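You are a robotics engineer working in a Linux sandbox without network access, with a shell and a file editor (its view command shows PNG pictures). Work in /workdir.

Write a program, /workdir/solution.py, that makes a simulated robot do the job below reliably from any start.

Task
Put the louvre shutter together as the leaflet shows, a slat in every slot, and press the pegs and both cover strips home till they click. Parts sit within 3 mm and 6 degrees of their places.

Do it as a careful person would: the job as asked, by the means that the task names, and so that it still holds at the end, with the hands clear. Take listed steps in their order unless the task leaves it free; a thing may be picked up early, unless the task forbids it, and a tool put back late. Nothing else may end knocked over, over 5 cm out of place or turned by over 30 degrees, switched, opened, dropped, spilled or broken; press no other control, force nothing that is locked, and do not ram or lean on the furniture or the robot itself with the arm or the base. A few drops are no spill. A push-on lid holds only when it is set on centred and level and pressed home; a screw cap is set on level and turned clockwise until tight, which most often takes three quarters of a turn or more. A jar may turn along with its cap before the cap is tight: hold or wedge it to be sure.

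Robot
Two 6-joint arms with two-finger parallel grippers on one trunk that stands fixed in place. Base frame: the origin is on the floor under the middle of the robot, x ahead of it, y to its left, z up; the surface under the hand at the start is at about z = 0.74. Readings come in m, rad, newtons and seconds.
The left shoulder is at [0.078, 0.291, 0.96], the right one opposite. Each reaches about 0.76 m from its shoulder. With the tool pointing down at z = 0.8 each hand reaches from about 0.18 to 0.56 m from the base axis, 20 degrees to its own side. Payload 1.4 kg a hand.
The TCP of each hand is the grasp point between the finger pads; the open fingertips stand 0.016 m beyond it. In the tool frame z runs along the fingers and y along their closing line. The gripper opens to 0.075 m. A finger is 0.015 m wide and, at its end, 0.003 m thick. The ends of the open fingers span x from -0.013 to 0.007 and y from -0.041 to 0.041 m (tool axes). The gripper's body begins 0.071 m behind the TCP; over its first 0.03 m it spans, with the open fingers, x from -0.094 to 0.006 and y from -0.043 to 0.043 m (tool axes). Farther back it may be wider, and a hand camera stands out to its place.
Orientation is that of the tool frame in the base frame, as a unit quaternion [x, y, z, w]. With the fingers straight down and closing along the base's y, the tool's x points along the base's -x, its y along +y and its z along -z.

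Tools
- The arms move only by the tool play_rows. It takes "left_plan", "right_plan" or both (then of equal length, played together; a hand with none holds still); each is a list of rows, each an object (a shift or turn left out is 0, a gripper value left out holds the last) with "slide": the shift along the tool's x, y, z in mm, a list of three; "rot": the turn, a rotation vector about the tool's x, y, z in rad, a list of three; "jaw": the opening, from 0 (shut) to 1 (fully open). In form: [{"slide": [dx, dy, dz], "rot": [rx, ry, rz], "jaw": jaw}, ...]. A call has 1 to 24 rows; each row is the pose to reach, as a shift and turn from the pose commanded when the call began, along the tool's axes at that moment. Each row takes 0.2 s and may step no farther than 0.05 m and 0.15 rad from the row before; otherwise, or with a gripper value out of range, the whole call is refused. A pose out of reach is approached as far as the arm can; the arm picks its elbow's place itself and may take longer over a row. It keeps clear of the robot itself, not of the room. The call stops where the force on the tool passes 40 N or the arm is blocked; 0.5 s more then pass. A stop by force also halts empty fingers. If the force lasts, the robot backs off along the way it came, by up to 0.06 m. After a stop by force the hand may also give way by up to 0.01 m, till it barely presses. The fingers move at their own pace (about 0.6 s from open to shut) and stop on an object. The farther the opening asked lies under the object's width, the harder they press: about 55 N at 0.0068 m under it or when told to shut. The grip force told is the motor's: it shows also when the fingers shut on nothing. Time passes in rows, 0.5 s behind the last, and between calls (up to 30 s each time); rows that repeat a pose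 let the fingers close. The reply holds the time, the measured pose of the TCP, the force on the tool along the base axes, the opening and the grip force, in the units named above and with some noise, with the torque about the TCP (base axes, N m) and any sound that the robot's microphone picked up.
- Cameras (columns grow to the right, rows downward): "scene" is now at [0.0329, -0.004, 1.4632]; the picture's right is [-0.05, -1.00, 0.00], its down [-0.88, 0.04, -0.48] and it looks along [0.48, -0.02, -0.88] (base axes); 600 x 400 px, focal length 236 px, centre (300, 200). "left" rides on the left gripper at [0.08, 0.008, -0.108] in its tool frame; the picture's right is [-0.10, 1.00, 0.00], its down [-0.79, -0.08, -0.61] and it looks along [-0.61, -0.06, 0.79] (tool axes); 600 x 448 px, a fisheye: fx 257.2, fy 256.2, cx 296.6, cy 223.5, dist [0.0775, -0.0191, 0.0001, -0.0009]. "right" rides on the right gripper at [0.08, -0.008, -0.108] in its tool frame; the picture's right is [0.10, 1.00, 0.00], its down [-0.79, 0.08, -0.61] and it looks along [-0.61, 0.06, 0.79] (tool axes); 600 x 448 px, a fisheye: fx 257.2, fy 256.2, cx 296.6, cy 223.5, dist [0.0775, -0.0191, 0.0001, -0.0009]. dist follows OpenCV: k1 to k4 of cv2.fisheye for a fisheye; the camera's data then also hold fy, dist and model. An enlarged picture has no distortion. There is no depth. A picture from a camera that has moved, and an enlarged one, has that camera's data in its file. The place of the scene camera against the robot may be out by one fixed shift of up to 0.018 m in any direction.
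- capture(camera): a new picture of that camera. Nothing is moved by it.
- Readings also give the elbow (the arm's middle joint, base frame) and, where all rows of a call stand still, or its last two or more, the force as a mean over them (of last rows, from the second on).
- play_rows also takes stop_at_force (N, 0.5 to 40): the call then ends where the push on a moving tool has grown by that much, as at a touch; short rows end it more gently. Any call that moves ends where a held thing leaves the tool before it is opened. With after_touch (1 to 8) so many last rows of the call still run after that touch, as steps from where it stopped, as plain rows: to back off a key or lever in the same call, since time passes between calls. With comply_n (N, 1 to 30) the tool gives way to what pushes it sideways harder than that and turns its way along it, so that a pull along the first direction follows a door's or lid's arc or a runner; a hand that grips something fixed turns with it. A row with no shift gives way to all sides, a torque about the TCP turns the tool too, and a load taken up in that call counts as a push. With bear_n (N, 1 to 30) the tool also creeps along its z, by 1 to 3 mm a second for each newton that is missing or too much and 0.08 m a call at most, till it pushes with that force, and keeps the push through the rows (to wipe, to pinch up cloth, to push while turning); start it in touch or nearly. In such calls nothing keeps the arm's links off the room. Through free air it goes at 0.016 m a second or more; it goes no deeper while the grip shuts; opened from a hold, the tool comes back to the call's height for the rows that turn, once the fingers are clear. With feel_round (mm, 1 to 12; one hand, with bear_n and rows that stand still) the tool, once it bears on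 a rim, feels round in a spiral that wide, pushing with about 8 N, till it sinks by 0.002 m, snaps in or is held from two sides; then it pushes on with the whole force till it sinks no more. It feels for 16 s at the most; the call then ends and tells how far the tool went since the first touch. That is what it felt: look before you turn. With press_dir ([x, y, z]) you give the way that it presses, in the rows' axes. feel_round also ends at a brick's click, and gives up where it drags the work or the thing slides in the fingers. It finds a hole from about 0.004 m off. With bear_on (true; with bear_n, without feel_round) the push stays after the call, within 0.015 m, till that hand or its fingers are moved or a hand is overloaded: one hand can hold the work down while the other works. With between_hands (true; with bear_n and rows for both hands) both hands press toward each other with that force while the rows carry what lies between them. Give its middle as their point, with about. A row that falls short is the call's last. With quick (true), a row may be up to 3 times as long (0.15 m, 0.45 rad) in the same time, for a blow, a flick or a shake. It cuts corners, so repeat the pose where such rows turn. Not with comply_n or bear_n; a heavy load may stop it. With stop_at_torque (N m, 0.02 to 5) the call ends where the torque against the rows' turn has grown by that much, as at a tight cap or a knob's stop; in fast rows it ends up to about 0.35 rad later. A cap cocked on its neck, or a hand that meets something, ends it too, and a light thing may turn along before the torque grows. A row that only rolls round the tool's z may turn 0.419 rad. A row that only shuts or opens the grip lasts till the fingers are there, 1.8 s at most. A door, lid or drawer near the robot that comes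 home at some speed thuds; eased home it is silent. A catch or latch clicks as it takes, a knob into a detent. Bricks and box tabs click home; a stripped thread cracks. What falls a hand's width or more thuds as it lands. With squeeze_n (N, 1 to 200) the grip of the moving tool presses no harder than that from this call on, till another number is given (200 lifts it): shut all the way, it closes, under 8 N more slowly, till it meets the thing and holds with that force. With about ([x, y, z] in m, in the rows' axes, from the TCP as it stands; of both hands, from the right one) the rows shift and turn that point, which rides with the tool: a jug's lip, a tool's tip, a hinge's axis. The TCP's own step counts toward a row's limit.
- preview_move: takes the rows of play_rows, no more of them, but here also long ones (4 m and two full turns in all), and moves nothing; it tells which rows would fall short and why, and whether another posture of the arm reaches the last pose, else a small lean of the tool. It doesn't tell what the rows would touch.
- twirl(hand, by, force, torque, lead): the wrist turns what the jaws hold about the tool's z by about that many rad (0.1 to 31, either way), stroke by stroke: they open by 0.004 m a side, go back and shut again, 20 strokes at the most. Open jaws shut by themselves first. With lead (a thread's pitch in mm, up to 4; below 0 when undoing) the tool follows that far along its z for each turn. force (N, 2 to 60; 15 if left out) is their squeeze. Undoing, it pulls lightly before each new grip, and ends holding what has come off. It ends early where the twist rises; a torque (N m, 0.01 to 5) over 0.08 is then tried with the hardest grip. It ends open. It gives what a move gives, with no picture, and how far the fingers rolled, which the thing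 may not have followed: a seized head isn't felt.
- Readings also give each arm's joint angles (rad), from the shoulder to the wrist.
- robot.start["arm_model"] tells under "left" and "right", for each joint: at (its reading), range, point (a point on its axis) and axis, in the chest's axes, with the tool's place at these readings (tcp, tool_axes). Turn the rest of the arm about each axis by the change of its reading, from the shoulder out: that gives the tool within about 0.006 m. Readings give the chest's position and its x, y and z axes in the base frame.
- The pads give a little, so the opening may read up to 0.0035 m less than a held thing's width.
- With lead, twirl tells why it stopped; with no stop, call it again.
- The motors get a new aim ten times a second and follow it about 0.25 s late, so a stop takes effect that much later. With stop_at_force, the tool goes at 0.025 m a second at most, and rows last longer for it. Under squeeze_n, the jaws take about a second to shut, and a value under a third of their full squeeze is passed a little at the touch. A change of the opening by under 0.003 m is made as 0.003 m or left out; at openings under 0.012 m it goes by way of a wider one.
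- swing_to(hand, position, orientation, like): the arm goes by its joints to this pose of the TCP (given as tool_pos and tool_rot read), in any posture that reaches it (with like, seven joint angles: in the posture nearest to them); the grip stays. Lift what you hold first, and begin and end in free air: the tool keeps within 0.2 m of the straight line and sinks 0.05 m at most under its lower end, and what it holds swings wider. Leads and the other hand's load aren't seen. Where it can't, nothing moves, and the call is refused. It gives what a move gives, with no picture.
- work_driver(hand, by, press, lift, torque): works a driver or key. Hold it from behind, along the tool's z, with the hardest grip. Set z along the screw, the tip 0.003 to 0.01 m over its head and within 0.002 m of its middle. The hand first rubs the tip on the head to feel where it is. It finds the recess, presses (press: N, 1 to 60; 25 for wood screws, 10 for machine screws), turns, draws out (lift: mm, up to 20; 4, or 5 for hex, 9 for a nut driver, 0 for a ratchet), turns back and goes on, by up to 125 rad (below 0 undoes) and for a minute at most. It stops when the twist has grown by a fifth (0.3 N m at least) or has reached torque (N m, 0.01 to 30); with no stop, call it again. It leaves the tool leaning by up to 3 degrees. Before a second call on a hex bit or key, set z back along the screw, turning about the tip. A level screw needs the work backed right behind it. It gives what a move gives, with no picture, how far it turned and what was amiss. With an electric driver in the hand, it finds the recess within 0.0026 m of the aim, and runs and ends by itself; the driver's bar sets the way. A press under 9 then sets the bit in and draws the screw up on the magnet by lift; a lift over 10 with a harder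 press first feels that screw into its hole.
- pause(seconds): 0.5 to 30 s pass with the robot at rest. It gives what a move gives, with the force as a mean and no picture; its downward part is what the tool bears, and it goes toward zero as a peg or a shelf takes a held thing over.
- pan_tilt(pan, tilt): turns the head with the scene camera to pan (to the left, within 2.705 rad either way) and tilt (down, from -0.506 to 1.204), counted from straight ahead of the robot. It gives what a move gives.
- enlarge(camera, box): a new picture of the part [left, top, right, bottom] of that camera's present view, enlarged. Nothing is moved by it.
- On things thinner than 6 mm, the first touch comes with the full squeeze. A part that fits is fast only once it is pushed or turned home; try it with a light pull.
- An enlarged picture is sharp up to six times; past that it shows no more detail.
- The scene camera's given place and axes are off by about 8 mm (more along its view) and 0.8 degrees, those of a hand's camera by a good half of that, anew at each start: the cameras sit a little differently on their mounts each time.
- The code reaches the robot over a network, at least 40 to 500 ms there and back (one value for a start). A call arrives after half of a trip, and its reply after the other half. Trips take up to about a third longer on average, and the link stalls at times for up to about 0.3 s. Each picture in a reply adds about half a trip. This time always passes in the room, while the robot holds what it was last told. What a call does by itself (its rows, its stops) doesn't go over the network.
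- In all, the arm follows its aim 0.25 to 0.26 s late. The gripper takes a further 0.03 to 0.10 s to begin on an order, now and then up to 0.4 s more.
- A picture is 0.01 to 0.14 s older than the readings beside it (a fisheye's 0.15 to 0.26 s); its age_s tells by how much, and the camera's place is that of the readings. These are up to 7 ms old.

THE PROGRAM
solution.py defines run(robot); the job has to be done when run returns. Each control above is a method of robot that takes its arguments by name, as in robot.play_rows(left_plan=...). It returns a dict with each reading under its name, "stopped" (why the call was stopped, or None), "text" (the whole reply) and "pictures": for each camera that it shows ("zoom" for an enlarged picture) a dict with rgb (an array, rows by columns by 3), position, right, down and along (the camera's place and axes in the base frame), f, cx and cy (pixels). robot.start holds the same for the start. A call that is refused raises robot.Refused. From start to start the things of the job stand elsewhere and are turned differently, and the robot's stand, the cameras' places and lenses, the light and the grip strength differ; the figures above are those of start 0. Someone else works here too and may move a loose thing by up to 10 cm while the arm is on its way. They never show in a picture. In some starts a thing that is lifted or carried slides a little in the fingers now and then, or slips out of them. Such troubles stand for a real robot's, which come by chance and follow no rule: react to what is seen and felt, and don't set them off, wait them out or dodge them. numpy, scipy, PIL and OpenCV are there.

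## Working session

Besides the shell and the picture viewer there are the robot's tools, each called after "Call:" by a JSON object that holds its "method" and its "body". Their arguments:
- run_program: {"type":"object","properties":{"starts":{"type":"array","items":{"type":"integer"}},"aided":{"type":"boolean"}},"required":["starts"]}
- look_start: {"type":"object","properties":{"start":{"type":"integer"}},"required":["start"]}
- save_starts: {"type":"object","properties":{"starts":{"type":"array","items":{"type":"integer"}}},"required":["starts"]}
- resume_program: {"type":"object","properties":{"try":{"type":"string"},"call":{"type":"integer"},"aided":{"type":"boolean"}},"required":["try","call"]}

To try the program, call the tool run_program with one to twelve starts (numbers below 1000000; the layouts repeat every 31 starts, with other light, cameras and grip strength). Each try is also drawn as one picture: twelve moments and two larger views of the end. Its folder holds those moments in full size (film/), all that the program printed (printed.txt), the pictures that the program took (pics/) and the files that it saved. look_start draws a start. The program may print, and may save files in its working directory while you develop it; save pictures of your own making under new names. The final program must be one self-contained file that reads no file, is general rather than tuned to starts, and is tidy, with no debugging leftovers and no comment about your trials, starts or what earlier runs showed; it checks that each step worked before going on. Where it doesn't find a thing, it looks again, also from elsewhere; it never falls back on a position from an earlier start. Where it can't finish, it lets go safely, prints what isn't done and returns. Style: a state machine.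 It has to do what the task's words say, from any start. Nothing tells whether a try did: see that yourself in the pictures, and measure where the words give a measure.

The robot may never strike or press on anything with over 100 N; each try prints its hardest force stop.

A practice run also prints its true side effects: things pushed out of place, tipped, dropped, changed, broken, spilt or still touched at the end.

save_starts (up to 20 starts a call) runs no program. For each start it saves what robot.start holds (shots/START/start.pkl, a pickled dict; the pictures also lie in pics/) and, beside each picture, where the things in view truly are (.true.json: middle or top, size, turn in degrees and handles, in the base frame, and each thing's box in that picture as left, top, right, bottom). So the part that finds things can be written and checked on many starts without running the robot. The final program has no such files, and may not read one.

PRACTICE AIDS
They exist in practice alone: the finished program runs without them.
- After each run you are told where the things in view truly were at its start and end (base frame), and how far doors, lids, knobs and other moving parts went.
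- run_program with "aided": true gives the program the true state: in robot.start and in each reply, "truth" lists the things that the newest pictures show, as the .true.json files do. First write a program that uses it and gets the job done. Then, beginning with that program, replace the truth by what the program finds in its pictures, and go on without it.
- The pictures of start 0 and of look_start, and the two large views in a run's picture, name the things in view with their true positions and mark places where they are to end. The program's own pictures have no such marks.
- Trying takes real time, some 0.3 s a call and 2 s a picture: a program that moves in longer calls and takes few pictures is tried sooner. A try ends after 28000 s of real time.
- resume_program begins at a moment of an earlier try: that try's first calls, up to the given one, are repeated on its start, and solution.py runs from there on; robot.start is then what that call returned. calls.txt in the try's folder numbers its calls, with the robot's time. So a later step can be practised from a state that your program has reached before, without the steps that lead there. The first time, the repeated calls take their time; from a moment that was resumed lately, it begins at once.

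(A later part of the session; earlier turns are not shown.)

View /tmp/a.png

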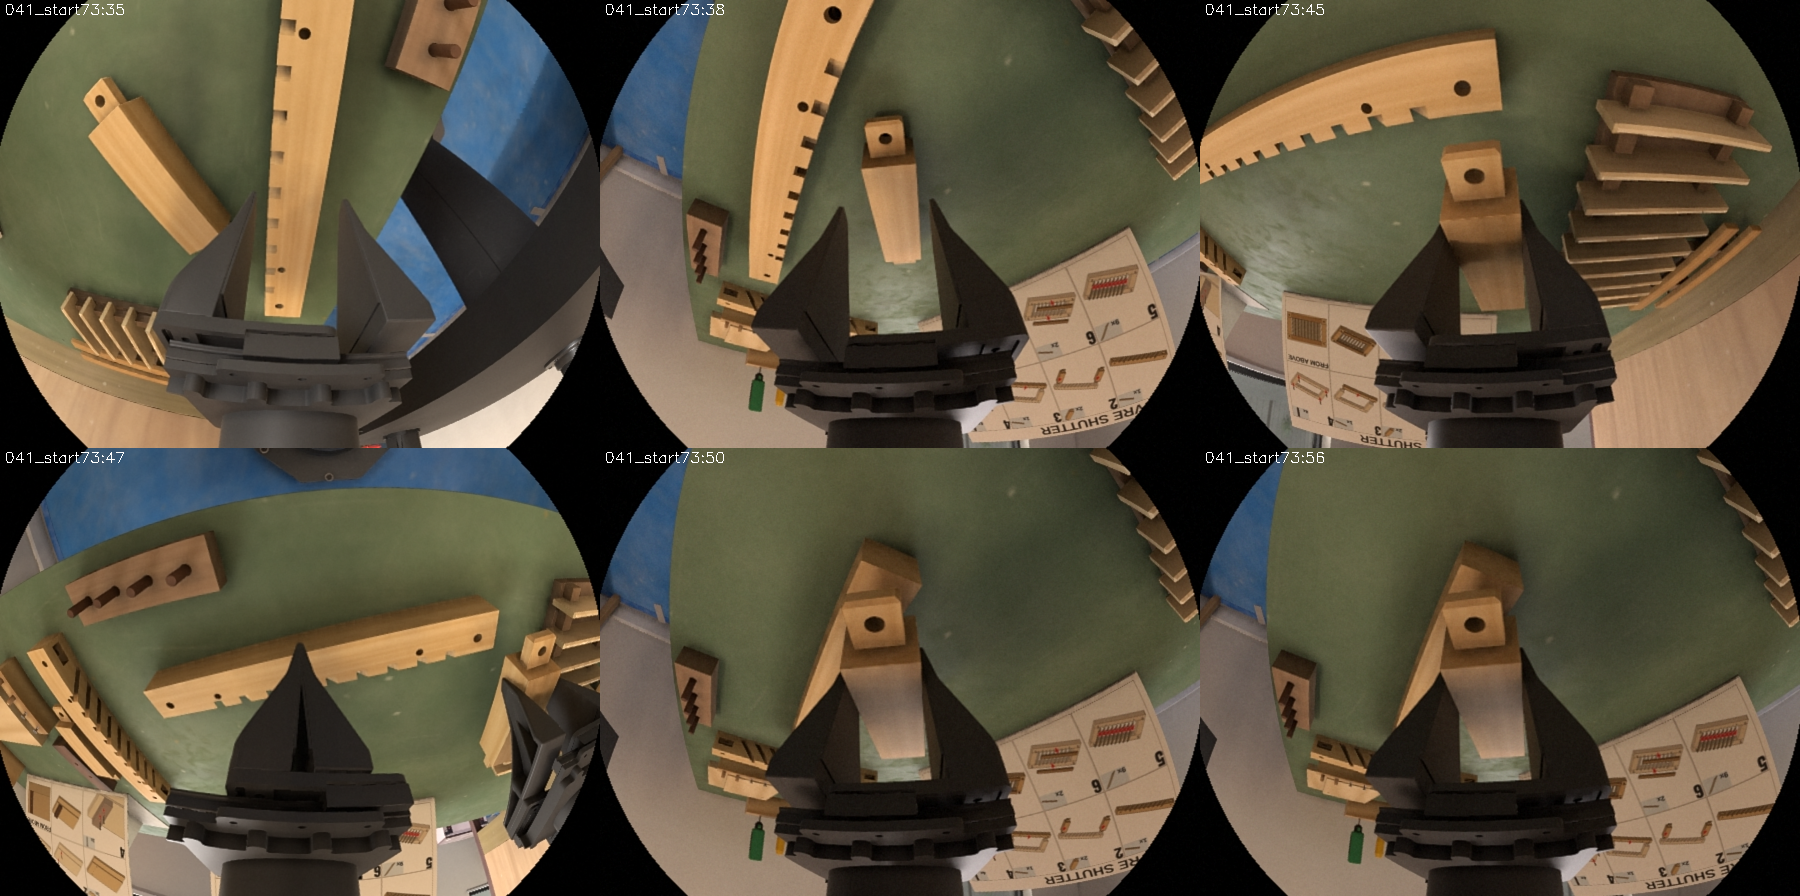

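```bash
cd /workdir; cat src/f_cell.py
```

```text
# ---------------------------------------------------------------- the robot and what it sees

PALE = {'stile', 'rail', 'slat', 'strip', 'peg holder'}
FRAME_BOX = shift(y=-STILE_Y - 15 * MM), np.array([160, 118, 16]) * MM
ANYHOW = np.array([3, 3, 6, 120, 120, 80]) * MM  # the doubt about something that does not lie flat
Guess = collections.namedtuple('Guess', 'parent T sigma')


class Part(Body):
    """A part of the kit or a stand; `seat` is its place in the shutter once it has been put there.

    A part is `astray` when it was found lying otherwise than it came, and is then taken with other grasps.
    A bar may have rolled over by some `quarters` of a turn. `last` is where it was last known for sure.
    """

    def __init__(self, belief, name, shape, *ways):
        super().__init__(belief, np.eye(4), np.zeros(6), None, shape, name)
        self.ways, self.upright, self.found, self.astray, self.quarters = ways, shape, False, False, 0
        self.seat = self.origin = self.last = None
        self.weight, self.bulky, self.failures = 8 * shape.half.prod() * 5000, shape.half.min() > 10 * MM, []

    @property
    def grasps(self):
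        return self.ways[self.astray]

    def lie(self, quarters):
        self.quarters, self.shape, self.astray = quarters, rolled(self.upright, quarters), quarters > 0

    def mistrust(self, hand):
        """A cost for each grasp, by how like it is to those of moves that have failed."""
        return sum(1.5 * np.exp(-apart(self.grasps.held, move.grasp.held) / 0.04) for move in self.failures
                   if move.hand is hand)

    def known(self):
        return self.found and self.bearer().found

    def bearer(self):
        """The part on the bench or in a hand that this one rides on, or else itself."""
        return self.parent.bearer() if isinstance(self.parent, Part) else self

    def place(self, parent, T, sigma):
        """Sets its pose in the room, and lets it ride on a parent from now on."""
        self.put(parent, T if parent is None else inv(parent.world()) @ T, sigma)

    def shoved(self, sigma):
        """Allows for its having moved along and about the room's axes."""
        self.doubt(sigma, pose(self.world()[:3, :3].T))

    def suppose(self, guess):
        self.place(guess.parent, guess.T, np.zeros(6))
        self.shoved(guess.sigma)

    def stray(self):
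        """Notes that it merely rests where it is believed to be."""
        self.suppose(Guess(None, self.world(), ANYHOW / 3))
        self.astray = True


class Seat:
    """A place in the shutter: a pose on a host stile, the way in, and how far the part goes along it."""

    def __init__(self, name, host, local, way, depth, mouths=()):
        self.name, self.host, self.local, self.way, self.depth = name, host, local, np.array(way), depth * MM
        self.mouths, self.part, self.turn = np.array(mouths), None, np.eye(4)
        self.done, self.snaps, self.presses, self.mends = False, 0, 0, 0

    def fill(self, part):
        self.part, part.seat = part, self

    def vacate(self):
        self.part.seat = self.part = None
        self.turn, self.done, self.snaps, self.presses, self.mends = np.eye(4), False, 0, 0, 0

    def direction(self):
        return self.host.world()[:3, :3] @ self.way

    def outside(self, distance):
        """The shift, in the seat's own axes, of a part that still has that far to go."""
        return shift(*-distance * self.way @ self.local[:3, :3])


class Kit:
    """The parts, the stands that they come in, and the seats in the order of the leaflet.

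    `drawn` tells how far the slat rack has been drawn toward the robot.
    """
    IN_HOLDER, IN_RACK, ON_TRESTLE = np.array([(0.4, 0.4, 0.3, 15, 15, 0), (1.5, 0.5, 0.2, 20, 2, 8),
                                               (1.5, 1.5, 1, 2, 2, 10)]) * MM
    PLAY = {'rail': np.array([0.4, 0.5, 0, 0, 0, 7]) * MM, 'stile': np.array([0, 1, 0, 0, 0, 6]) * MM}

    def __init__(self, belief):
        def bar(name, shape, places, symmetric=False):
            return Part(belief, name, shape, *(bar_grasps(shape, places, symmetric, astray) for astray in (0, 1)))

        def small(count, name, shape, grasps):
            ways = grasps(shape), grasps(shape, astray=True)
            return [Part(belief, name, shape, *ways) for _ in range(count)]

        self.stiles = [bar('stile', stile_shape(side), (0, -30, 30, -60, 60, -90, 90, -120, 120)) for side in (1, -1)]
        self.rails = [bar('rail', rail_shape(), (0, -20, 20, -40, 40), symmetric=True) for _ in range(2)]
        self.pegs = small(4, 'peg', peg_shape(), peg_grasps)
        self.slats = small(9, 'slat', slat_shape(), slat_grasps)
        self.strips = small(2, 'strip', strip_shape(), strip_grasps)
        self.holder = bar('peg holder', stand_shape((68, 20, 11), solid=True), (0,))
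        self.rack = Part(belief, 'slat rack', stand_shape((52, 160, 12)))
        self.trestle = Part(belief, 'strip rack', stand_shape((56, 46, 8)))
        self.stocks = {'peg': self.stock(self.holder, self.pegs, (32, 0, 0), 14.5, self.IN_HOLDER),
                       'slat': self.stock(self.rack, self.slats, (0, 33, 0), 16, self.IN_RACK),
                       'strip': self.stock(self.trestle, self.strips, (0, 57, 0), 13, self.ON_TRESTLE)}
        self.bars, self.drawn = self.stiles + self.rails, 0.0
        self.pieces = self.bars + self.pegs + self.slats + self.strips
        self.parts = self.pieces + [self.holder, self.rack, self.trestle]
        first, second = self.stiles
        across, slant = turn(z=np.pi / 2), turn(y=SLOT_SLANT)
        self.seats = [Seat('stile', first, np.eye(4), -EZ, 0)]
        ends = (RAIL_X, -RAIL_X)
        self.seats += [Seat('rail', first, shift(x, -STILE_Y) @ across, EY, 26, [(x, 0, 0)]) for x in ends]
        self.seats += [Seat('stile', first, shift(y=-2 * STILE_Y), EY, 26, [(x, -2 * STILE_Y, 0) for x in ends])]
        self.seats += [Seat('peg', stile, shift(x, side * (PEG_Y - STILE_Y), 8 * MM), -EZ, 28.5)
                       for x in ends for stile, side in ((first, 1), (second, -1))]
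        self.seats += [Seat('slat', first, shift(x, -STILE_Y, 16 * MM) @ slant @ shift(z=-19.33 * MM) @ across,
                            -slant[:3, 2], 38) for x in SLOT_X]
        self.seats += [Seat('strip', stile, shift(0, side * (PIN_Y - STILE_Y), 21 * MM), -EZ, 10)
                       for stile, side in ((first, 1), (second, -1))]
        self.frame_seats, self.peg_seats, self.slat_seats = self.seats[:4], self.seats[4:8], self.seats[8:17]

    @staticmethod
    def stock(stand, parts, pitch, height, sigma):
        """Sets parts in a row on their stand, with pitch and height in mm; gives the stand and the places."""
        for k, part in enumerate(parts):
            place = np.array(pitch) * (k - (len(parts) - 1) / 2) + height * EZ
            part.put(stand, shift(*place * MM), sigma)
            part.found = True
        return stand, [part.T for part in parts]

    def missing(self):
        return [part for part in self.pieces if not part.known()]

    def carried_by(self, parent):
        return [part for part in self.parts if part.parent is parent]

    def lose(self, part):
        """Notes that a part has to be searched for; the frame's bars are only ever lost together."""
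        if part.seat and part not in self.bars:
            part.seat.vacate()
        if part.parent or not part.astray:
            part.last = part.world()[:3, 3]
        if not part.seat:
            part.place(None, part.world(), on_plane(4 * MM, 0.03))
            part.found = False

    def recover(self, part, seat):
        """Notes that a small part has turned up: in a seat that was free, on its stand, or astray."""
        part.found, part.astray = True, part.parent is None
        if part.parent is seat.host and self.to_go(seat, part) < seat.depth - 5 * MM:
            seat.fill(part)
            self.settle(seat, self.to_go(seat, part))
        elif part.parent is seat.host:
            part.stray()

    def settle(self, seat, proud):
        """Believes a part in its seat, about that far out."""
        if seat.part.astray:
            seat.part.astray, seat.turn = False, np.eye(4)
        sigma = np.abs(seat.outside(2 * MM + max(proud, 0) / 2)[:3, 3]) + 0.6 * MM
        T = self.seat_pose(seat) @ seat.outside(max(proud, 0)) @ seat.turn
        seat.part.place(seat.host, T, np.r_[sigma, 0.005, 0.005, 0.012])

    def shove(self, share=1.0):
        """Allows for a push having moved the frame, set it askew, or opened joints that have no pegs yet."""
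        first, second = self.stiles
        first.doubt(share * SHOVED)
        riders = [part for part in self.carried_by(first) if part.name not in ('peg', 'strip')]
        for part in riders:
            if part.name in self.PLAY and not all(seat.snaps for seat in self.peg_seats):
                part.doubt(share * self.PLAY[part.name])
        if second in riders:
            moves = {part: (PEG_Y, 0, 0, 0, 0, 1) for part in riders} | {second: (2 * PEG_Y, 0, 0, 0, 0, 0)}
            first.belief.loosen({part: 0.012 * share * np.array(move) for part, move in moves.items()})

    def racking(self):
        """How far the second stile is shifted along the first."""
        return twist(self.stiles[0].world(), self.stiles[1].world())[0]

    def planned(self, seat):
        """A seat's pose on the first stile, in a true frame."""
        return seat.local if seat.host is self.stiles[0] else self.seats[3].local @ seat.local

    def seat_pose(self, seat, square=True):
        """Where a part belongs, given the frame as it truly lies; the second stile may follow askew rails."""
        T = seat.host.world() @ seat.local
        if seat is self.frame_seats[3] and not square:
            tips = [apply(inv(T) @ rail.world(), [(s * 86 * MM, 0, 0) for s in (-1, 1)]) for rail in self.rails]
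            return T @ shift(np.mean([ends[ends[:, 1].argmin(), 0] for ends in tips]))
        if seat in self.slat_seats:
            other = self.stiles[1].world() @ shift(y=2 * STILE_Y) @ seat.local
            return pose(rot((0, 0, self.racking() / (2 * STILE_Y))) @ T[:3, :3], (T + other)[:3, 3] / 2)
        return T

    def to_go(self, seat, part):
        """How far the hindmost end of a part still has to go into a seat."""
        span = {'stile': RAIL_X, 'slat': 60 * MM, 'strip': PIN_X}.get(part.name, 0)
        ends = apply(part.world(), [(s * span, 0, 0) for s in (-1, 1)])
        return ((self.seat_pose(seat)[:3, 3] - ends) @ seat.direction()).max()

    def skew(self, seat, part):
        """How far a bar in a seat is turned on the bench from where it belongs."""
        return abs(twist(self.seat_pose(seat) @ seat.turn, part.world())[5])

    def suiting(self, seat):
        if seat.name == 'stile':
            return [self.stiles[seat is not self.seats[0]]]
        return [part for part in self.parts if part.name == seat.name]

    def layout(self, *without):
        return {part: part.world() for part in self.parts if part.known() and part not in without}


class Cell:
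    """The link to the robot, with the belief about its arms, its cameras and the parts."""

    def __init__(self, robot):
        self.robot, self.belief, self.snaps, self.arms_apart = robot, Belief(), 0, 38 * MM
        self.left, self.right = self.hands = [Hand(self, name) for name in SIDE]
        self.kit = Kit(self.belief)
        self.group = Body(self.belief, np.eye(4), np.zeros(6), None, Shape(np.zeros(3)))
        self.head = self.overview = None

    def other(self, hand):
        return self.left if hand is self.right else self.right

    def call(self, control, **arguments):
        reply = getattr(self.robot, control)(**arguments)
        self.snaps += len(re.findall('snap|click', str(reply.get('heard'))))
        if 'meet the other arm' in reply['text']:
            self.arms_apart = min(self.arms_apart + 12 * MM, 65 * MM)
        return reply

    def picture(self, camera, box=None):
        if box is None:
            return self.robot.capture(camera=camera)['pictures'][camera]
        return self.robot.enlarge(camera=camera, box=[int(v) for v in box])['pictures']['zoom']

    def hand_view(self, hand, points=None):
        """The whole picture of a hand's camera, or one enlarged round some points."""
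        box = None
        if points is not None:
            pixels = hand.view.project(points)
            span = np.clip(np.ptp(pixels, axis=0).max(), 120, 320)
            low = np.clip((pixels.min(0) + pixels.max(0) - span) / 2, 0, hand.view.size - span)
            box = np.r_[low, low + span]
        picture = self.picture(hand.name, box)
        q = inverse(hand.side, camera_pose(picture) @ inv(hand.mount))
        if np.abs(q - hand.motors).max() < 0.02:
            hand.sense(q)
        return View(picture, hand.camera)

    def scene_view(self, points=None):
        """The whole scene picture, or one enlarged round some points."""
        if points is None:
            picture = self.picture('scene')
            if self.head is None:
                mount = Body(self.belief, flat(*picture['position'], 0), np.array([0, 0, 17, 14, 14, 0]) * MM)
                self.head = Body(self.belief, inv(mount.T) @ camera_pose(picture), np.zeros(6), mount)
            self.overview = View(picture, self.head)
            return self.overview
        pixels, size = self.overview.project(points), self.overview.size
        span = size * np.clip((np.ptp(pixels, axis=0) / size).max(), 1 / 6, 1)
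        low = np.clip((pixels.min(0) + pixels.max(0) - span) / 2, 0, size - span)
        return View(self.picture('scene', np.r_[low, low + span]), self.head)

    def frame_view(self):
        return self.scene_view(apply(self.kit.stiles[0].world() @ FRAME_BOX[0], block(FRAME_BOX[1])))

    def outline(self, view, body):
        """A fit yet to be solved, which leaves out edges that are hidden or lie before wood of the same shade."""
        others = [(part.shape, T, 2 * MM if part.name == 'strip' and part.parent is body else -0.3 * MM,
                   {'slat'} != {body.name, part.name} <= PALE) for part, T in self.kit.layout(body).items()]
        for hand in () if view.past else self.hands:
            margin = 6 * MM if view.camera is not hand.camera else 0.2 * MM if body is hand.held else 0.7 * MM
            others += [(shape, T, margin, False) for shape, T in hand.solids()]
        return Fit(view, body, others)

    def fit(self, view, body):
        return self.outline(view, body).solve()

    def fit_wider(self, view, fit, add_doubt, gain=0.15, least=0.7):
        """Tries a poor fit again with more doubt, which is kept only if it explains the picture far better."""
        cov = self.belief.cov.copy()
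        add_doubt()
        wider = self.fit(view, fit.body)
        SEEN.append(f'wider{fit.score:.2f}>{wider.score:.2f}')  #dbg
        if wider.score > max(fit.score + gain, least) and wider.count > fit.count / 2:
            return wider
        self.belief.cov = cov
        return fit

    def see(self, view, body, least=None, widely=True):
        """Looks for a part near where it is believed to be; tells whether it is there, or None if that is unclear."""
        fit, least = self.fit(view, body), least or (0.45 if body.name == 'slat' else 0.55)
        if widely and body.astray and body.parent is None and fit.score < 0.8:
            fit = self.fit_wider(view, fit, lambda: body.shoved(ANYHOW), 0.1)
        bearer = body.bearer()
        if widely and fit.count >= 30 and fit.score < 0.6 and bearer.parent is None and bearer not in view.anchored:
            fit = self.fit_wider(view, fit, lambda: bearer.shoved(SHOVED))
        SEEN.append(f'{body.name}:{fit.score:.2f}/{fit.count}/{norm(fit.offset[:3]) * 1e3:.1f}')  #dbg
        if fit.score >= least:
            fit.accept()
        if fit.score > 0.85 and fit.count >= 50 and body.seat and body.bulky:
            view.anchored.add(bearer)
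        return fit.score >= least or (None if fit.count < 30 or fit.score > 0.3 else False)

    def fit_together(self, view, bars):
        """Fits some bars as one rigid body that rides on the first of them."""
        self.group.parent = bars[0]
        self.group.shape.edges = np.vstack([moved_edges(inv(bars[0].world()) @ bar.world(),
                                                        self.outline(view, bar).edges) for bar in bars])
        return Fit(view, self.group, []).solve()

    def find_frame(self, view):
        """Fits the frame's bars all at once, allowing for a hard shove; tells whether it has had one."""
        first = self.kit.stiles[0]
        fit = self.fit_together(view, [bar for bar in self.kit.bars if bar.bearer() is first])
        wider = self.fit_wider(view, fit, lambda: first.shoved(4 * SHOVED), 0.08, 0.55)
        if wider is not fit:
            print('   FRAME FOUND', mm(wider.offset), fit.score, wider.score)  #dbg
            wider.accept()
        return wider is not fit

    def see_all(self, view, parts):
        """Looks for some parts; if a bar of the frame is not seen, the whole frame may have moved."""
        seen = {part: self.see(view, part) for part in parts}
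        if any(seen[part] is False and part.seat and part.bulky for part in parts) and self.find_frame(view):
            seen = {part: self.see(view, part) for part in parts}
        return seen

    def find_fingers(self, hand):
        """Finds how the hand's camera sits, from the outline of the open fingers."""
        jaws = Body(self.belief, np.eye(4), np.zeros(6), hand.arm, open_jaws_shape())
        fit = Fit(self.hand_view(hand, apply(hand.tool(), 1.15 * jaws.shape.edges[:, 0])), jaws, []).solve()
        if fit.score > 0.4:
            fit.accept()
        return fit.score > 0.4
```

```bash
cd /workdir; cat src/h_plan.py
```

```text
# ---------------------------------------------------------------- planning

TRUNK = [(shift(0.03, 0, 0.818), np.array([0.14, 0.38, 0.048]))] + [
    (shift(0.06, 0.3 * side, 0.9), np.array([0.065, 0.065, 0.05])) for side in (-1, 1)]
LOW_THINGS = TABLE + 50 * MM
UNFINISHED = 100
LYING = {'peg': turn(y=np.pi / 2), 'slat': turn(x=np.pi / 2)}
TIPPED = np.radians(58)
SHUT, ALL_ROUND = 0.0, np.arange(16) * np.pi / 8


def lattice(xs, ys, yaws):
    return np.array([flat(x, y, BAR_Z, yaw) for x, y, yaw in itertools.product(xs, ys, yaws)])


def spread(poses, points):
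    """Points (P, 3) placed by many poses (N, 4, 4)."""
    return points @ poses[:, :3, :3].transpose(0, 2, 1) + poses[:, None, :3, 3]


def raised(q, rise, fold=0.0):
    """Joint angles with the upper arm swung back, the elbow folded, and the tool's lean kept."""
    higher = q + rise * np.array([0, -1, fold, 1 - fold, 0, 0])
    return np.clip(higher, np.minimum(q, JOINT_MIN + 0.08), np.maximum(q, JOINT_MAX - 0.08))


# A hand takes a part with a grasp, and uses a skill to bring it to a target pose, which may be that of a seat.
Move = collections.namedtuple('Move', 'cost skill hand part grasp target seat', defaults=[None])


def dearer(move, cost):
    return move._replace(cost=move.cost + cost)


def cheapest(moves):
    return min((move for move in moves if move and np.isfinite(move.cost)), key=lambda move: move.cost, default=None)


class Planner:
    """Rates poses by the room that the joints and the hand have there, and chooses moves by that.

    A layout maps parts to their poses. The margin is room that is asked for beyond the usual.
    """

    def __init__(self, cell, bench):
        self.cell, self.kit, self.bench, self.margin = cell, cell.kit, bench, 0.0
        self.buffers = lattice(np.arange(bench.front + 0.02, 0.62, 0.025), np.arange(-0.5, 0.2, 0.025),
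                               np.arange(24) * np.pi / 12)

    def leniently(self, plan, *arguments, margins=(0, -4 * MM, -8 * MM)):
        """What a planning method finds with the widest of some margins."""
        for self.margin in margins:
            found = plan(*arguments)
            if found:
                break
        print('MARGIN', mm(self.margin), bool(found)) if self.margin != margins[0] else None  #dbg
        self.margin = 0.0
        return found

    def gaps(self, points, layout, avoid=None):
        """How far points are from everything on and round the bench, and from some spheres."""
        at, z = cells(points), points[..., 2]
        gap = np.minimum(np.hypot(self.bench.to_low[at], np.maximum(z - LOW_THINGS, 0)), self.bench.to_tall[at])
        gap = np.minimum(gap, z - TABLE)
        for T, half in TRUNK + [(T, part.shape.half) for part, T in layout.items()]:
            gap = np.minimum(gap, box_distance(points, T, half))
        if avoid is not None:
            gap = np.minimum(gap, (norm(points[..., None, :] - avoid[0]) - avoid[1]).min(-1))
        return gap

    def clearance(self, hand, T, q, opening, layout, touched=(), avoid=None):
        """The least gap round an arm at N poses; its fingers may be at the touched parts, and on what bears a stray."""
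        centres, radii = hand.spheres(T, q, opening)
        body = radii > 2 * MM
        centres[:, ~body, 2] += 3 * MM * any(part.astray for part in touched)
        gap = self.gaps(centres, {part: U for part, U in layout.items() if part not in touched}, avoid)
        gap -= radii + self.margin * body
        for part in set(touched) & set(layout):
            gap[:, body] = np.minimum(gap[:, body], box_distance(centres[:, body], layout[part], part.shape.half)
                                      - radii[body] + 4 * MM)
        return gap.min(-1)

    @staticmethod
    def ways(hand, goal):
        """Ways through joint angles to a goal: ever higher ones, then some that turn the wrist apart from the rest."""
        lifts = [(raised(hand.arm.q, *lift), raised(goal, *lift))
                 for lift in ((0.15, 0), (0.3, 0.3), (0.5, 0.6), (0.7, 1.2))]
        places = itertools.product((0.42, 0.34, 0.49), np.array([0.12, 0.0, 0.24]) * hand.side, (0.89, 0.97))
        in_the_open = [q for q in (inverse(hand.side, tool_down(0, place)) for place in places) if leeway(q) > 0.08]
        yield [goal]
        yield from ([a, b, goal] for a, b in lifts)
        for a, b in lifts[:2]:
            for via in [a, b] + in_the_open:
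                before, after = np.r_[via[:5], a[5]], np.r_[via[:5], b[5]]
                yield from ([a, *stops, b, goal] for stops in ([before, after], [before], [after]))

    def route(self, hand, goal):
        """The first way to a goal that keeps clear of everything, or else the one that comes nearest to that."""
        start, layout, part = hand.arm.q, self.kit.layout(hand.held), hand.held
        avoid, best = self.cell.other(hand).bulk(), []
        for stops in self.ways(hand, goal):
            q = np.vstack([np.linspace(a, b, 6 + int(np.abs(b - a).max() / 0.08))
                           for a, b in zip([start] + stops, stops)])
            T = np.array([hand.arm.pose_at(angles) for angles in q])
            gap = self.clearance(hand, T, q, hand.width, layout, avoid=avoid)
            if part:
                gap = np.minimum(gap, self.gaps(spread(T @ part.T, part.shape.hull()), layout, avoid).min(-1))
            ends = np.minimum(norm(T[:, :3, 3] - T[0, :3, 3]) / 4 + min(gap[0], 0),
                              norm(T[:, :3, 3] - T[-1, :3, 3]) / 4 + min(gap[-1], 0))
            best.append(((gap - np.minimum(ends, 28 * MM)).min(), stops))
            if max(room for room, _ in best) >= -3 * MM * (len(best) > 4):
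                break
        print('route', np.round([b[0] for b in best[:5]], 3), len(best), round(max(b[0] for b in best), 3)) if len(best) > 4 else None  #dbg
        room, stops = max(best, key=lambda route: route[0])
        if room < -35 * MM and part and part.bulky and len(part.failures) < 2:
            raise Setback(f'there is no way for the {part.name} as it is held')
        return stops

    def rate(self, hand, T, away, least, layout=None, opening=SHUT, **more):
        """The cost of tool poses (..., 4, 4), each with a second pose that the tool also has to reach."""
        q, least = hand.arm.rough_joints(T), least + 4 * self.margin
        room = np.minimum(leeway(q), leeway(hand.arm.rough_joints(away)) + 0.03)
        cost = np.where(room > least, 0.15 / np.maximum(room, least), np.inf)
        fine = np.isfinite(cost)
        if layout is not None and fine.any():
            gap = self.clearance(hand, T[fine], q[fine], np.broadcast_to(opening, fine.shape)[fine], layout, **more)
            cost[fine] += np.where(gap > 0, 3 * MM / (np.abs(gap) + 2 * MM), np.inf)
        return cost

    def taking(self, hand, part, T, layout=None):
        """Costs (..., turns, grasps) of taking a part at poses (..., 4, 4)."""
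        grasps = part.grasps
        tools = T[..., None, None, :, :] @ grasps.turns[:, None] @ grasps.taken
        return grasps.cost + self.rate(hand, tools, shift(z=30 * MM) @ tools, 0.1, layout, grasps.opening,
                                       touched=[part])

    def placing(self, hand, part, T, seat=None, layout=None, held=None):
        """Costs (..., turns, grasps) of bringing a part to poses (..., 4, 4) on the bench or in a seat."""
        grasps, free = part.grasps, seat is None or not seat.depth
        held = grasps.held if held is None else held
        tools = (T if free else T @ seat.outside(grasps.short))[..., None, None, :, :] @ grasps.turns[:, None] @ held
        away = shift(z=30 * MM) @ T if free else T @ seat.outside(seat.depth + 10 * MM)
        away = away[..., None, None, :, :] @ grasps.turns[:, None] @ held
        touched = [] if part.bulky else [p for p in layout or () if p.seat]
        opening = 2 * part.shape.half[np.abs(held[:, :3, 1]).argmax(1)] + 12 * MM
        cost = self.rate(hand, tools, away, 0.11 if free else 0.13, layout, opening, touched=touched + [part])
        if seat in self.kit.frame_seats[1:3]:
            ready = seat.local @ seat.outside(seat.depth) @ grasps.turns[:, None] @ held
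            cost += 1.5 * (1 - hand.would_see(ready, seat.mouths))
        return cost

    def transfer(self, part, layout, target, seat=None):
        """The best move of a part to a pose, if there is one."""
        rest, moves = {p: T for p, T in layout.items() if p is not part}, []
        if part in self.kit.bars and self.crowding(part, target, seat, rest):
            return None
        for hand in self.cell.hands:
            first = self.taking(hand, part, layout[part], layout)
            if np.isinf(first).all():
                continue
            last = self.placing(hand, part, target, seat, rest)
            costs = first + last.min(0) + part.mistrust(hand)
            grasp, end = part.grasps.pick(costs), part.grasps.turns[last[:, costs.min(0).argmin()].argmin()]
            move = Move(costs.min(), 'insert' if seat and seat.depth else 'lay', hand, part, grasp, target @ end, seat)
            if seat in self.kit.frame_seats[1:] and np.isfinite(move.cost):
                bulks = [hand.bulk(target @ seat.outside(out) @ end @ grasp.held) for out in (0, seat.depth)]
                move = dearer(move, min(self.bracing(self.cell.other(hand), seat, rest, bulks)[0], 4) - 1)
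            moves.append(move)
        return cheapest(moves)

    def going_on(self, hand, layout, site, seat):
        """The move that brings a held part to a seat just as it is held, if there is one."""
        part, target = hand.held, site @ self.kit.planned(seat)
        costs = self.placing(hand, part, target, seat, layout, inv(part.T)[None])[:, 0]
        target = target @ part.grasps.turns[costs.argmin()]
        return cheapest([Move(costs.min(), 'insert', hand, part, None, target, seat)])

    def fingering(self, hand, T, spots, costs, layout, avoid=None, watched=None, yaws=ALL_ROUND):
        """The cost and the pose of shut fingers on the best of some spots (N, 4, 4) of a part at pose T."""
        leans = np.array([0, -0.25, -0.5, -0.65, 0.2])
        local = spots[:, None, None] @ [[turn(z=yaw) @ tip_grasp(0, 0, pitch) for pitch in leans] for yaw in yaws]
        cost = self.rate(hand, T @ local, shift(z=30 * MM) @ T @ local, 0.11, layout,
                         touched=[part for part in layout if part.seat], avoid=avoid)
        cost += costs[:, None, None] + 3 * leans ** 2
        if watched is not None:
            cost += 0.6 * (1 - hand.would_see(local, watched))
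        return cost.min(), local.reshape(-1, 4, 4)[cost.argmin()]

    def bracing(self, hand, seat, layout, bulks):
        """Where a hand can hold the first stile down while the other, with those bulks, fills a seat."""
        xs = np.array([-115, -85, -55, -25, 0, 25, 55, 85, 115]) * MM
        toward = np.sign(seat.local[0, 3])
        xs = xs[xs * toward > -60 * MM]
        avoid = np.vstack([bulk[0] for bulk in bulks]), np.concatenate([bulk[1] for bulk in bulks])
        return self.fingering(hand, layout[seat.host], np.array([shift(x, 5 * MM, 16 * MM) for x in xs]),
                              (6 if toward else 12) * np.abs(xs - 0.05 * toward), layout, avoid, seat.mouths)

    def tamping(self, part, x):
        """The move in which shut fingers press on a part, at some place along it."""
        spot, moves = shift(x, 0, part.shape.half[2]), []
        for hand in self.cell.hands:
            cost, local = self.fingering(hand, part.world(), spot[None], np.zeros(1), self.kit.layout(),
                                         yaws=(0, np.pi) if part.name == 'slat' else ALL_ROUND)
            moves.append(Move(cost, 'tamp', hand, part, Grasp(None, local, None, SHUT, 0), None, part.seat))
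        return cheapest(moves)

    def squaring(self):
        """The move in which a hand takes a stile by one of its pegs, to slide it along."""
        layout, moves = self.kit.layout(), []
        for hand, seat in itertools.product(self.cell.hands, self.kit.peg_seats):
            if seat.part:
                costs = self.taking(hand, seat.part, layout[seat.part], layout)
                moves.append(Move(costs.min(), 'square', hand, seat.part, seat.part.grasps.pick(costs), None, seat))
        return cheapest(moves)

    def dragging(self, site):
        """The move in which a hand takes the frame by its first stile, to slide it to a site."""
        stile, layout, moves = self.kit.stiles[0], self.kit.layout(), []
        moved = {part: site @ inv(layout[stile]) @ T if part.seat else T for part, T in layout.items()}
        for hand in self.cell.hands:
            costs = self.taking(hand, stile, layout[stile], layout) + self.taking(hand, stile, site, moved)
            costs[:, stile.grasps.roll != 0] = np.inf
            moves.append(Move(costs.min(), 'drag', hand, stile, stile.grasps.pick(costs), site))
        return cheapest(moves)

    def crowding(self, part, target, seat, layout):
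        """The loose bars that lie where a bar is to go, or in its way there."""
        poses = [target, target @ seat.outside(seat.depth + 8 * MM)] if seat else [target]
        points = spread(np.array(poses), part.shape.rim())
        return [p for p in self.kit.bars if p in layout and not p.seat
                and box_distance(points, layout[p], p.shape.half).min() < 8 * MM]

    def floor_room(self, points, layout):
        """How far flat things, given as points (N, P, 3), are from all else and from the bench's edge."""
        gap = self.bench.room[cells(points)].min(-1)
        for part, T in layout.items():
            near = gap > 0
            gap[near] = np.minimum(gap[near], box_distance(points[near], T, part.shape.half).min(-1))
        return gap

    def set_aside(self, part, layout, site, far):
        """The best move of a bar to a free spot from which it can later be brought to its seat."""
        seat = next(seat for seat in self.kit.frame_seats if part in self.kit.suiting(seat) and not seat.part)
        rest = {p: T for p, T in layout.items() if p is not part}
        points = spread(self.buffers, part.shape.rim())
        room = np.min([self.floor_room(points, rest), self.lane_room(points, far),
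                       box_distance(points, site @ FRAME_BOX[0], FRAME_BOX[1]).min(-1)], 0)
        spots, room = self.buffers[room > 14 * MM], room[room > 14 * MM]
        if seat is self.kit.frame_seats[-1] and all(rail.seat for rail in self.kit.rails):
            on_rails = [site @ shift(0, y * MM, 32 * MM) for y in (-55, -80, -105)]
            spots, room = np.concatenate([spots, on_rails]), np.r_[room, [14 * MM] * 3]
        there = onward = np.inf
        for hand in self.cell.hands:
            first = self.taking(hand, part, layout[part], layout).min(0)
            last = self.placing(hand, part, site @ seat.local, seat).min(0)
            there = np.minimum(there, self.spot_costs(hand, part, spots, part.grasps.held, first))
< truncated lines 259-279 >
....origin
        origin, layout = stand.world() @ T if stand else T, self.kit.layout(part)
        if part not in self.kit.bars:
            return origin
        spots = np.concatenate([[origin], self.buffers])
        spots = spots[self.floor_room(spread(spots, part.shape.rim()), layout) > 6 * MM]
        moved = apart(spots, origin)
        near = np.argsort(moved)[:500]
        costs = self.placing(hand, part, spots[near], None, layout, inv(part.T)[None])[..., 0] + 20 * moved[near, None]
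        if not np.isfinite(costs).any():
            return origin
        spot, end = np.unravel_index(costs.argmin(), costs.shape)
        return spots[near[spot]] @ part.grasps.turns[end]

    def is_far(self, bar, T):
        """Whether no hand can take a bar without rolling it far over."""
        easy = np.abs(bar.grasps.roll) < 0.3
        return min((self.taking(hand, bar, T) - bar.grasps.cost)[:, easy].min() for hand in self.cell.hands) > 1.35

    def far_bars(self, layout):
        """The loose bars that are far, with their poses turned so that y points away from the robot."""
        return {bar: layout[bar] @ turn(z=np.pi * (layout[bar][0, 1] < 0)) for bar in self.kit.bars
                if bar in layout and not bar.seat and self.is_far(bar, layout[bar])}

    def lane_room(self, points, far):
        """How far flat things, given as points (N, P, 3), are from the lanes along which far bars are drawn in."""
        lanes = [(T @ shift(y=-0.06), bar.shape.half + (0, 0.06, 0)) for bar, T in far.items()]
        return np.min([np.ones(len(points))] + [box_distance(points, *lane).min(-1) for lane in lanes], 0)

    def raking(self, bar, T, layout, slant):
        """The move in which the back of a finger draws a far bar toward the robot, as far as there is room."""
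        stops = np.array([T @ shift(slant * way, -way) for way in np.arange(12) * 10 * MM])
        room = self.floor_room(spread(stops, bar.shape.rim()), {p: U for p, U in layout.items() if p is not bar})
        room[0], near = 1, next((k for k, U in enumerate(stops) if not self.is_far(bar, U)), len(stops))
        stops = stops[np.minimum.accumulate(room) > 16 * MM][:near + 4]
        ways = np.array(list(itertools.product((0.55, 0.7, 0.85, 1.0, 1.1), (0, -0.2, 0.2), (0, np.pi))))
        local = np.array([shift(0, 18 * MM, 16 * MM) @ turn(x=roll) @ shift(y=4 * MM) @ turn(z=flip) @ DOWN
                          @ turn(y=pitch) for roll, pitch, flip in ways])
        moves = []
        for hand in self.cell.hands:
            costs = 2 * ways[:, 0] + 3 * ways[:, 1] ** 2 + np.maximum.accumulate([
                self.rate(hand, U @ local, shift(z=30 * MM) @ U @ local, 0.1, {**layout, bar: U}, touched=[bar])
                for U in stops])
            for k in range(3, len(stops)):
                grasp = Grasp(None, inv(layout[bar]) @ T @ local[costs[k].argmin()], None, SHUT, 0)
                moves.append(Move(costs[k].min() + 0.4 * (near + 3 - k) + abs(slant), 'rake', hand, bar, grasp,
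                                  stops[k] @ inv(T) @ layout[bar]))
        return cheapest(moves)

    def tipping(self, bar, layout):
        """The move that sets a bar that has rolled over on an edge, from which it tips onto its next face."""
        rest, moves = {p: T for p, T in layout.items() if p is not bar}, []
        for sense in (bar.quarters - 2,) if bar in self.kit.stiles and bar.quarters != 2 else (1, -1):
            edge = shift(0, -sense * bar.shape.half[1], TABLE - BAR_Z)
            swept = np.vstack([bar.shape.rim() - sense * way * EY for way in (0, 45 * MM)])
            room = self.floor_room(spread(self.buffers, swept), rest)
            spots, room = self.buffers[room > 10 * MM] @ edge @ turn(x=sense * TIPPED) @ inv(edge), room[room > 10 * MM]
            for hand in self.cell.hands:
                first = self.taking(hand, bar, layout[bar], layout).min(0)
                cost = 0.02 / room + self.spot_costs(hand, bar, spots, bar.grasps.held, first)
                near, few = np.argsort(cost)[:400], np.argsort(first)[:24]
                cost = (self.placing(hand, bar, spots[near], None, rest, bar.grasps.held[few]) + first[few]).min((1, 2))
                for k in near[np.argsort(cost + 0.02 / room[near])[:2]]:
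                    move = self.transfer(bar, layout, spots[k])
                    moves.append(move and dearer(move, 0.02 / room[k])._replace(skill='tip'))
        return cheapest(moves)

    def step_forward(self, layout, site, seat):
        """Far bars are drawn in as soon as may be, as the frame could come to lie in their way."""
        rakes = [self.raking(bar, T, layout, slant) for bar, T in self.far_bars(layout).items()
                 for slant in (0, -0.25, 0.25)]
        return cheapest(rakes) or self.delivery(layout, site, seat)

    def bar_move(self, layout, site, seat):
        """The move that fills a seat of the frame, or else one that clears the way or brings a bar nearer."""
        move = self.step_forward(layout, site, seat)
        if move and (move.cost < 6 or not move.seat):
            return move
        loose, far = [part for part in self.kit.bars if part in layout and not part.seat], self.far_bars(layout)
        wanted = [part for part in loose if part in self.kit.suiting(seat)]
        crowd = self.crowding(self.kit.suiting(seat)[0], site @ seat.local, seat, layout)
        rims = {part: apply(layout[part], part.shape.rim()) for part in loose if part not in wanted + list(far)}
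        in_lanes = [part for part, rim in rims.items() if self.lane_room(rim[None], far) < 10 * MM]
        inside = [part for part, rim in rims.items()
                  if box_distance(rim, site @ FRAME_BOX[0], FRAME_BOX[1]).min() < 10 * MM]
        groups = [wanted] if move else [[p for p in crowd if [p] != wanted], wanted, in_lanes or inside, loose]
        for group, progress in zip(groups, (not move, False, True, False)):
            options = []
            for option in filter(None, (self.set_aside(part, layout, site, far) for part in group)):
                after = self.step_forward({**layout, option.part: option.target}, site, seat)
                if (after and (not move or option.cost + 1 < move.cost)) or progress:
                    options.append(option)
            if options:
                return cheapest(options)
        return move

    def drawing(self, layout, slats):
        """Slides the rack nearer if the last of its slats is out of reach, and back once that is needless."""
        T = layout[self.kit.rack]
        way = -T[:3, 1] * np.sign(T[0, 1])

        def reach(distance):
            return min(self.taking(hand, slats[-1], shift(*distance * way) @ layout[slats[-1]]).min()
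                       for hand in self.cell.hands)

        if reach(0) > 1.65:
            distance = next((d for d in np.arange(25, 200, 10) * MM if reach(d - 10 * MM) < 1.1), 0)
        else:
            distance = -self.kit.drawn * (self.kit.drawn > 25 * MM and reach(-self.kit.drawn) < 1.3)
        moves = []
        for hand, slat in itertools.product(self.cell.hands, slats if distance else ()):
            target = shift(*distance * way) @ layout[slat]
            costs = self.taking(hand, slat, layout[slat], layout) + self.taking(hand, slat, target)
            moves.append(Move(costs.min(), 'draw', hand, slat, slat.grasps.pick(costs), target))
        return cheapest(moves)

    def slat_move(self, layout, site, seat):
        """The slats are taken from the rack's far end, so that the near ones are left to slide it by."""
        slats = sorted(set(self.kit.carried_by(self.kit.rack)) & set(layout), key=lambda slat: layout[slat][0, 3])
        moves = (self.delivery(layout, site, seat, [slat]) for slat in reversed(slats))
        return slats and self.drawing(layout, slats) or next(filter(None, moves), None)

    def stray_move(self, part, layout, site, seat):
        """The move that brings a part that has gone astray to a seat, or else to where it lies better."""
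        if part.bulky:
            far = self.far_bars(layout)
            move = self.tipping(part, layout) if part.quarters else None
            return move or (None if part in far else self.set_aside(part, layout, site, far))
        move = self.delivery(layout, site, seat, [part])
        if move or part.name == 'strip':
            return move
        rest, lying = {p: T for p, T in layout.items() if p is not part}, LYING[part.name]
        spots = self.buffers[::5] @ shift(z=TABLE + part.shape.half[1] - BAR_Z) @ lying
        spots = spots[self.floor_room(spread(spots, block(part.shape.half)), rest) > 30 * MM]
        there = onward = np.inf
        for hand in self.cell.hands:
            first = self.taking(hand, part, layout[part], layout).min(0)
            last = self.placing(hand, part, site @ self.kit.planned(seat), seat, rest).min(0)
            level = part.grasps.turns[(lying @ part.grasps.turns)[:, 2, :3] @ part.grasps.held[-1, :3, 2] < -0.8]
            tools = spots[:, None, None] @ level[:, None] @ part.grasps.held
            reach = self.rate(hand, tools, shift(z=30 * MM) @ tools, 0.13).min(1)
            there, onward = np.minimum(there, (reach + first).min(1)), np.minimum(onward, (reach + last).min(1))
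        for k in np.argsort(there + onward)[:12]:
            if np.isfinite(there + onward)[k] and self.delivery({**rest, part: spots[k]}, site, seat, [part]):
                move = move or self.transfer(part, layout, spots[k])
        return move

    def next_move(self, layout, site, seat):
        """What has gone astray is taken first, as it may lie in the way."""
        moves = (self.stray_move(part, layout, site, seat) for part in layout
                 if part.astray and (part.bulky or part.name == seat.name))
        choose = {'stile': self.bar_move, 'rail': self.bar_move, 'slat': self.slat_move}.get(seat.name, self.delivery)
        return next(filter(None, moves), None) or choose(layout, site, seat)

    def lookout(self, point):
        """The move that lets an empty hand look at a point from above, if need be from farther back."""
        backs, moves = np.arange(4) * 40 * MM, []
        spots = np.array([shift(-back, 0, 80 * MM) for back in backs])
        for hand in (hand for hand in self.cell.hands if not hand.held):
            cost, local = self.fingering(hand, shift(*point), spots, 20 * backs, self.kit.layout(),
                                         watched=block(np.array([70, 70, 0]) * MM))
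            moves.append(Move(cost, 'look', hand, None, None, shift(*point) @ local))
        return cheapest(moves)

    def rehearse(self, layout, site):
        """The cost of building the shutter at a site."""
        layout, cost = dict(layout), 0.0
        seats = [seat for seat in self.kit.seats if seat not in self.kit.slat_seats[1:-1]]
        for _ in range(len(seats) + 8):
            choose = self.bar_move if seats and seats[0] in self.kit.frame_seats else self.delivery
            move = seats and choose(layout, site, seats[0])
            if not move:
                break
            layout[move.part], cost = move.target, cost + move.cost + 0.5
            if move.seat:
                seats.pop(0).fill(move.part)
        for seat in self.kit.seats:
            if seat.part:
                seat.vacate()
        return cost + (UNFINISHED + 5 * len(seats) if seats else 0)

    def site_costs(self, sites, layout):
        """By reach alone, the cost of the outermost seats of each kind at many sites."""
        total = np.zeros(len(sites))
        for number in (16, 8, 18, 17, 4, 5, 6, 7, 0, 1, 2, 3):
            seat, fine = self.kit.seats[number], np.isfinite(total)
            parts = [part for part in self.kit.suiting(seat) if part in layout and not part.astray]
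            if not parts:
                continue
            part, cost = parts[0], np.full(fine.sum(), np.inf)
            for hand in self.cell.hands:
                first = part.grasps.cost
                if part not in self.kit.bars:
                    first = np.min([self.taking(hand, p, layout[p]).min(0) for p in parts], 0)
                few = np.isfinite(first) & ((part.grasps.roll == 0) | (part not in self.kit.bars))
                if few.any():
                    last = self.placing(hand, part, sites[fine] @ self.kit.planned(seat), seat,
                                        held=part.grasps.held[few])
                    cost = np.minimum(cost, (last + first[few]).min((1, 2)))
            total[fine] += cost
        return total

    def best_site(self, layout, step):
        """The cost and the pose of the first stile at which the whole shutter is easiest to build."""
        sites = lattice(np.arange(self.bench.front + 0.09, 0.6, step), np.arange(-0.3, 0.2, step),
                        np.arange(0, 2 * np.pi, 11 * step)) @ shift(y=STILE_Y)
        area = np.array([(x, y, 0) for x in np.linspace(-155, 155, 12) for y in np.linspace(-200, 18, 9)]) * MM
        room = self.floor_room(spread(sites, area), {p: T for p, T in layout.items() if p not in self.kit.bars})
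        sites, room = sites[room > 10 * MM], room[room > 10 * MM]
        cost, tried = self.site_costs(sites, layout) + 0.03 / room, [(np.inf, None)]
        while np.isfinite(cost).any() and (len(tried) < 6 or (len(tried) < 10 and min(tried)[0] > UNFINISHED)):
            k = cost.argmin()
            tried.append((cost[k] + self.rehearse(layout, sites[k]), k))
            print('site', np.round((sites[k] @ shift(y=-STILE_Y))[:2, 3], 3), round(np.degrees(yaw_of(sites[k]))), round(room[k], 3), round(cost[k], 1), round(tried[-1][0], 1))  #dbg
            cost[apart(sites, sites[k]) < 3 * step] = np.inf
        return min(tried)[0], sites[min(tried)[1]]

    def choose_site(self):
        """The site, if there is one, and on a crowded bench the move that makes room by shifting the peg holder."""
        layout, holder = self.kit.layout(), self.kit.holder
        plans = [(*self.best_site(layout, 16 * MM), None)]
        stock = [holder] + self.kit.carried_by(holder)
        rest = {p: T for p, T in layout.items() if p not in stock}
        for way in np.array([(0, 0), (0, -35), (-25, -25), (-35, 0)])[:1 if holder.origin else None] * MM:
            moved = {p: shift(*way) @ layout[p] for p in stock}
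            move = self.transfer(holder, {**rest, holder: layout[holder]}, moved[holder]) if way.any() else None
            free = move and self.floor_room(apply(moved[holder], holder.shape.rim())[None], rest) > 8 * MM
            if min(plan[0] for plan in plans) > 0.7 * UNFINISHED and (free or not way.any()):
                cost, site = self.best_site({**rest, **moved}, 10 * MM)
                plans.append((cost + 8 * way.any(), site, move))
        cost, site, move = min(plans, key=lambda plan: plan[0])
        print('SITE', [round(plan[0]) for plan in plans])  #dbg
        return (site, move) if cost < UNFINISHED or (np.isfinite(cost) and self.margin < 0) else None
```

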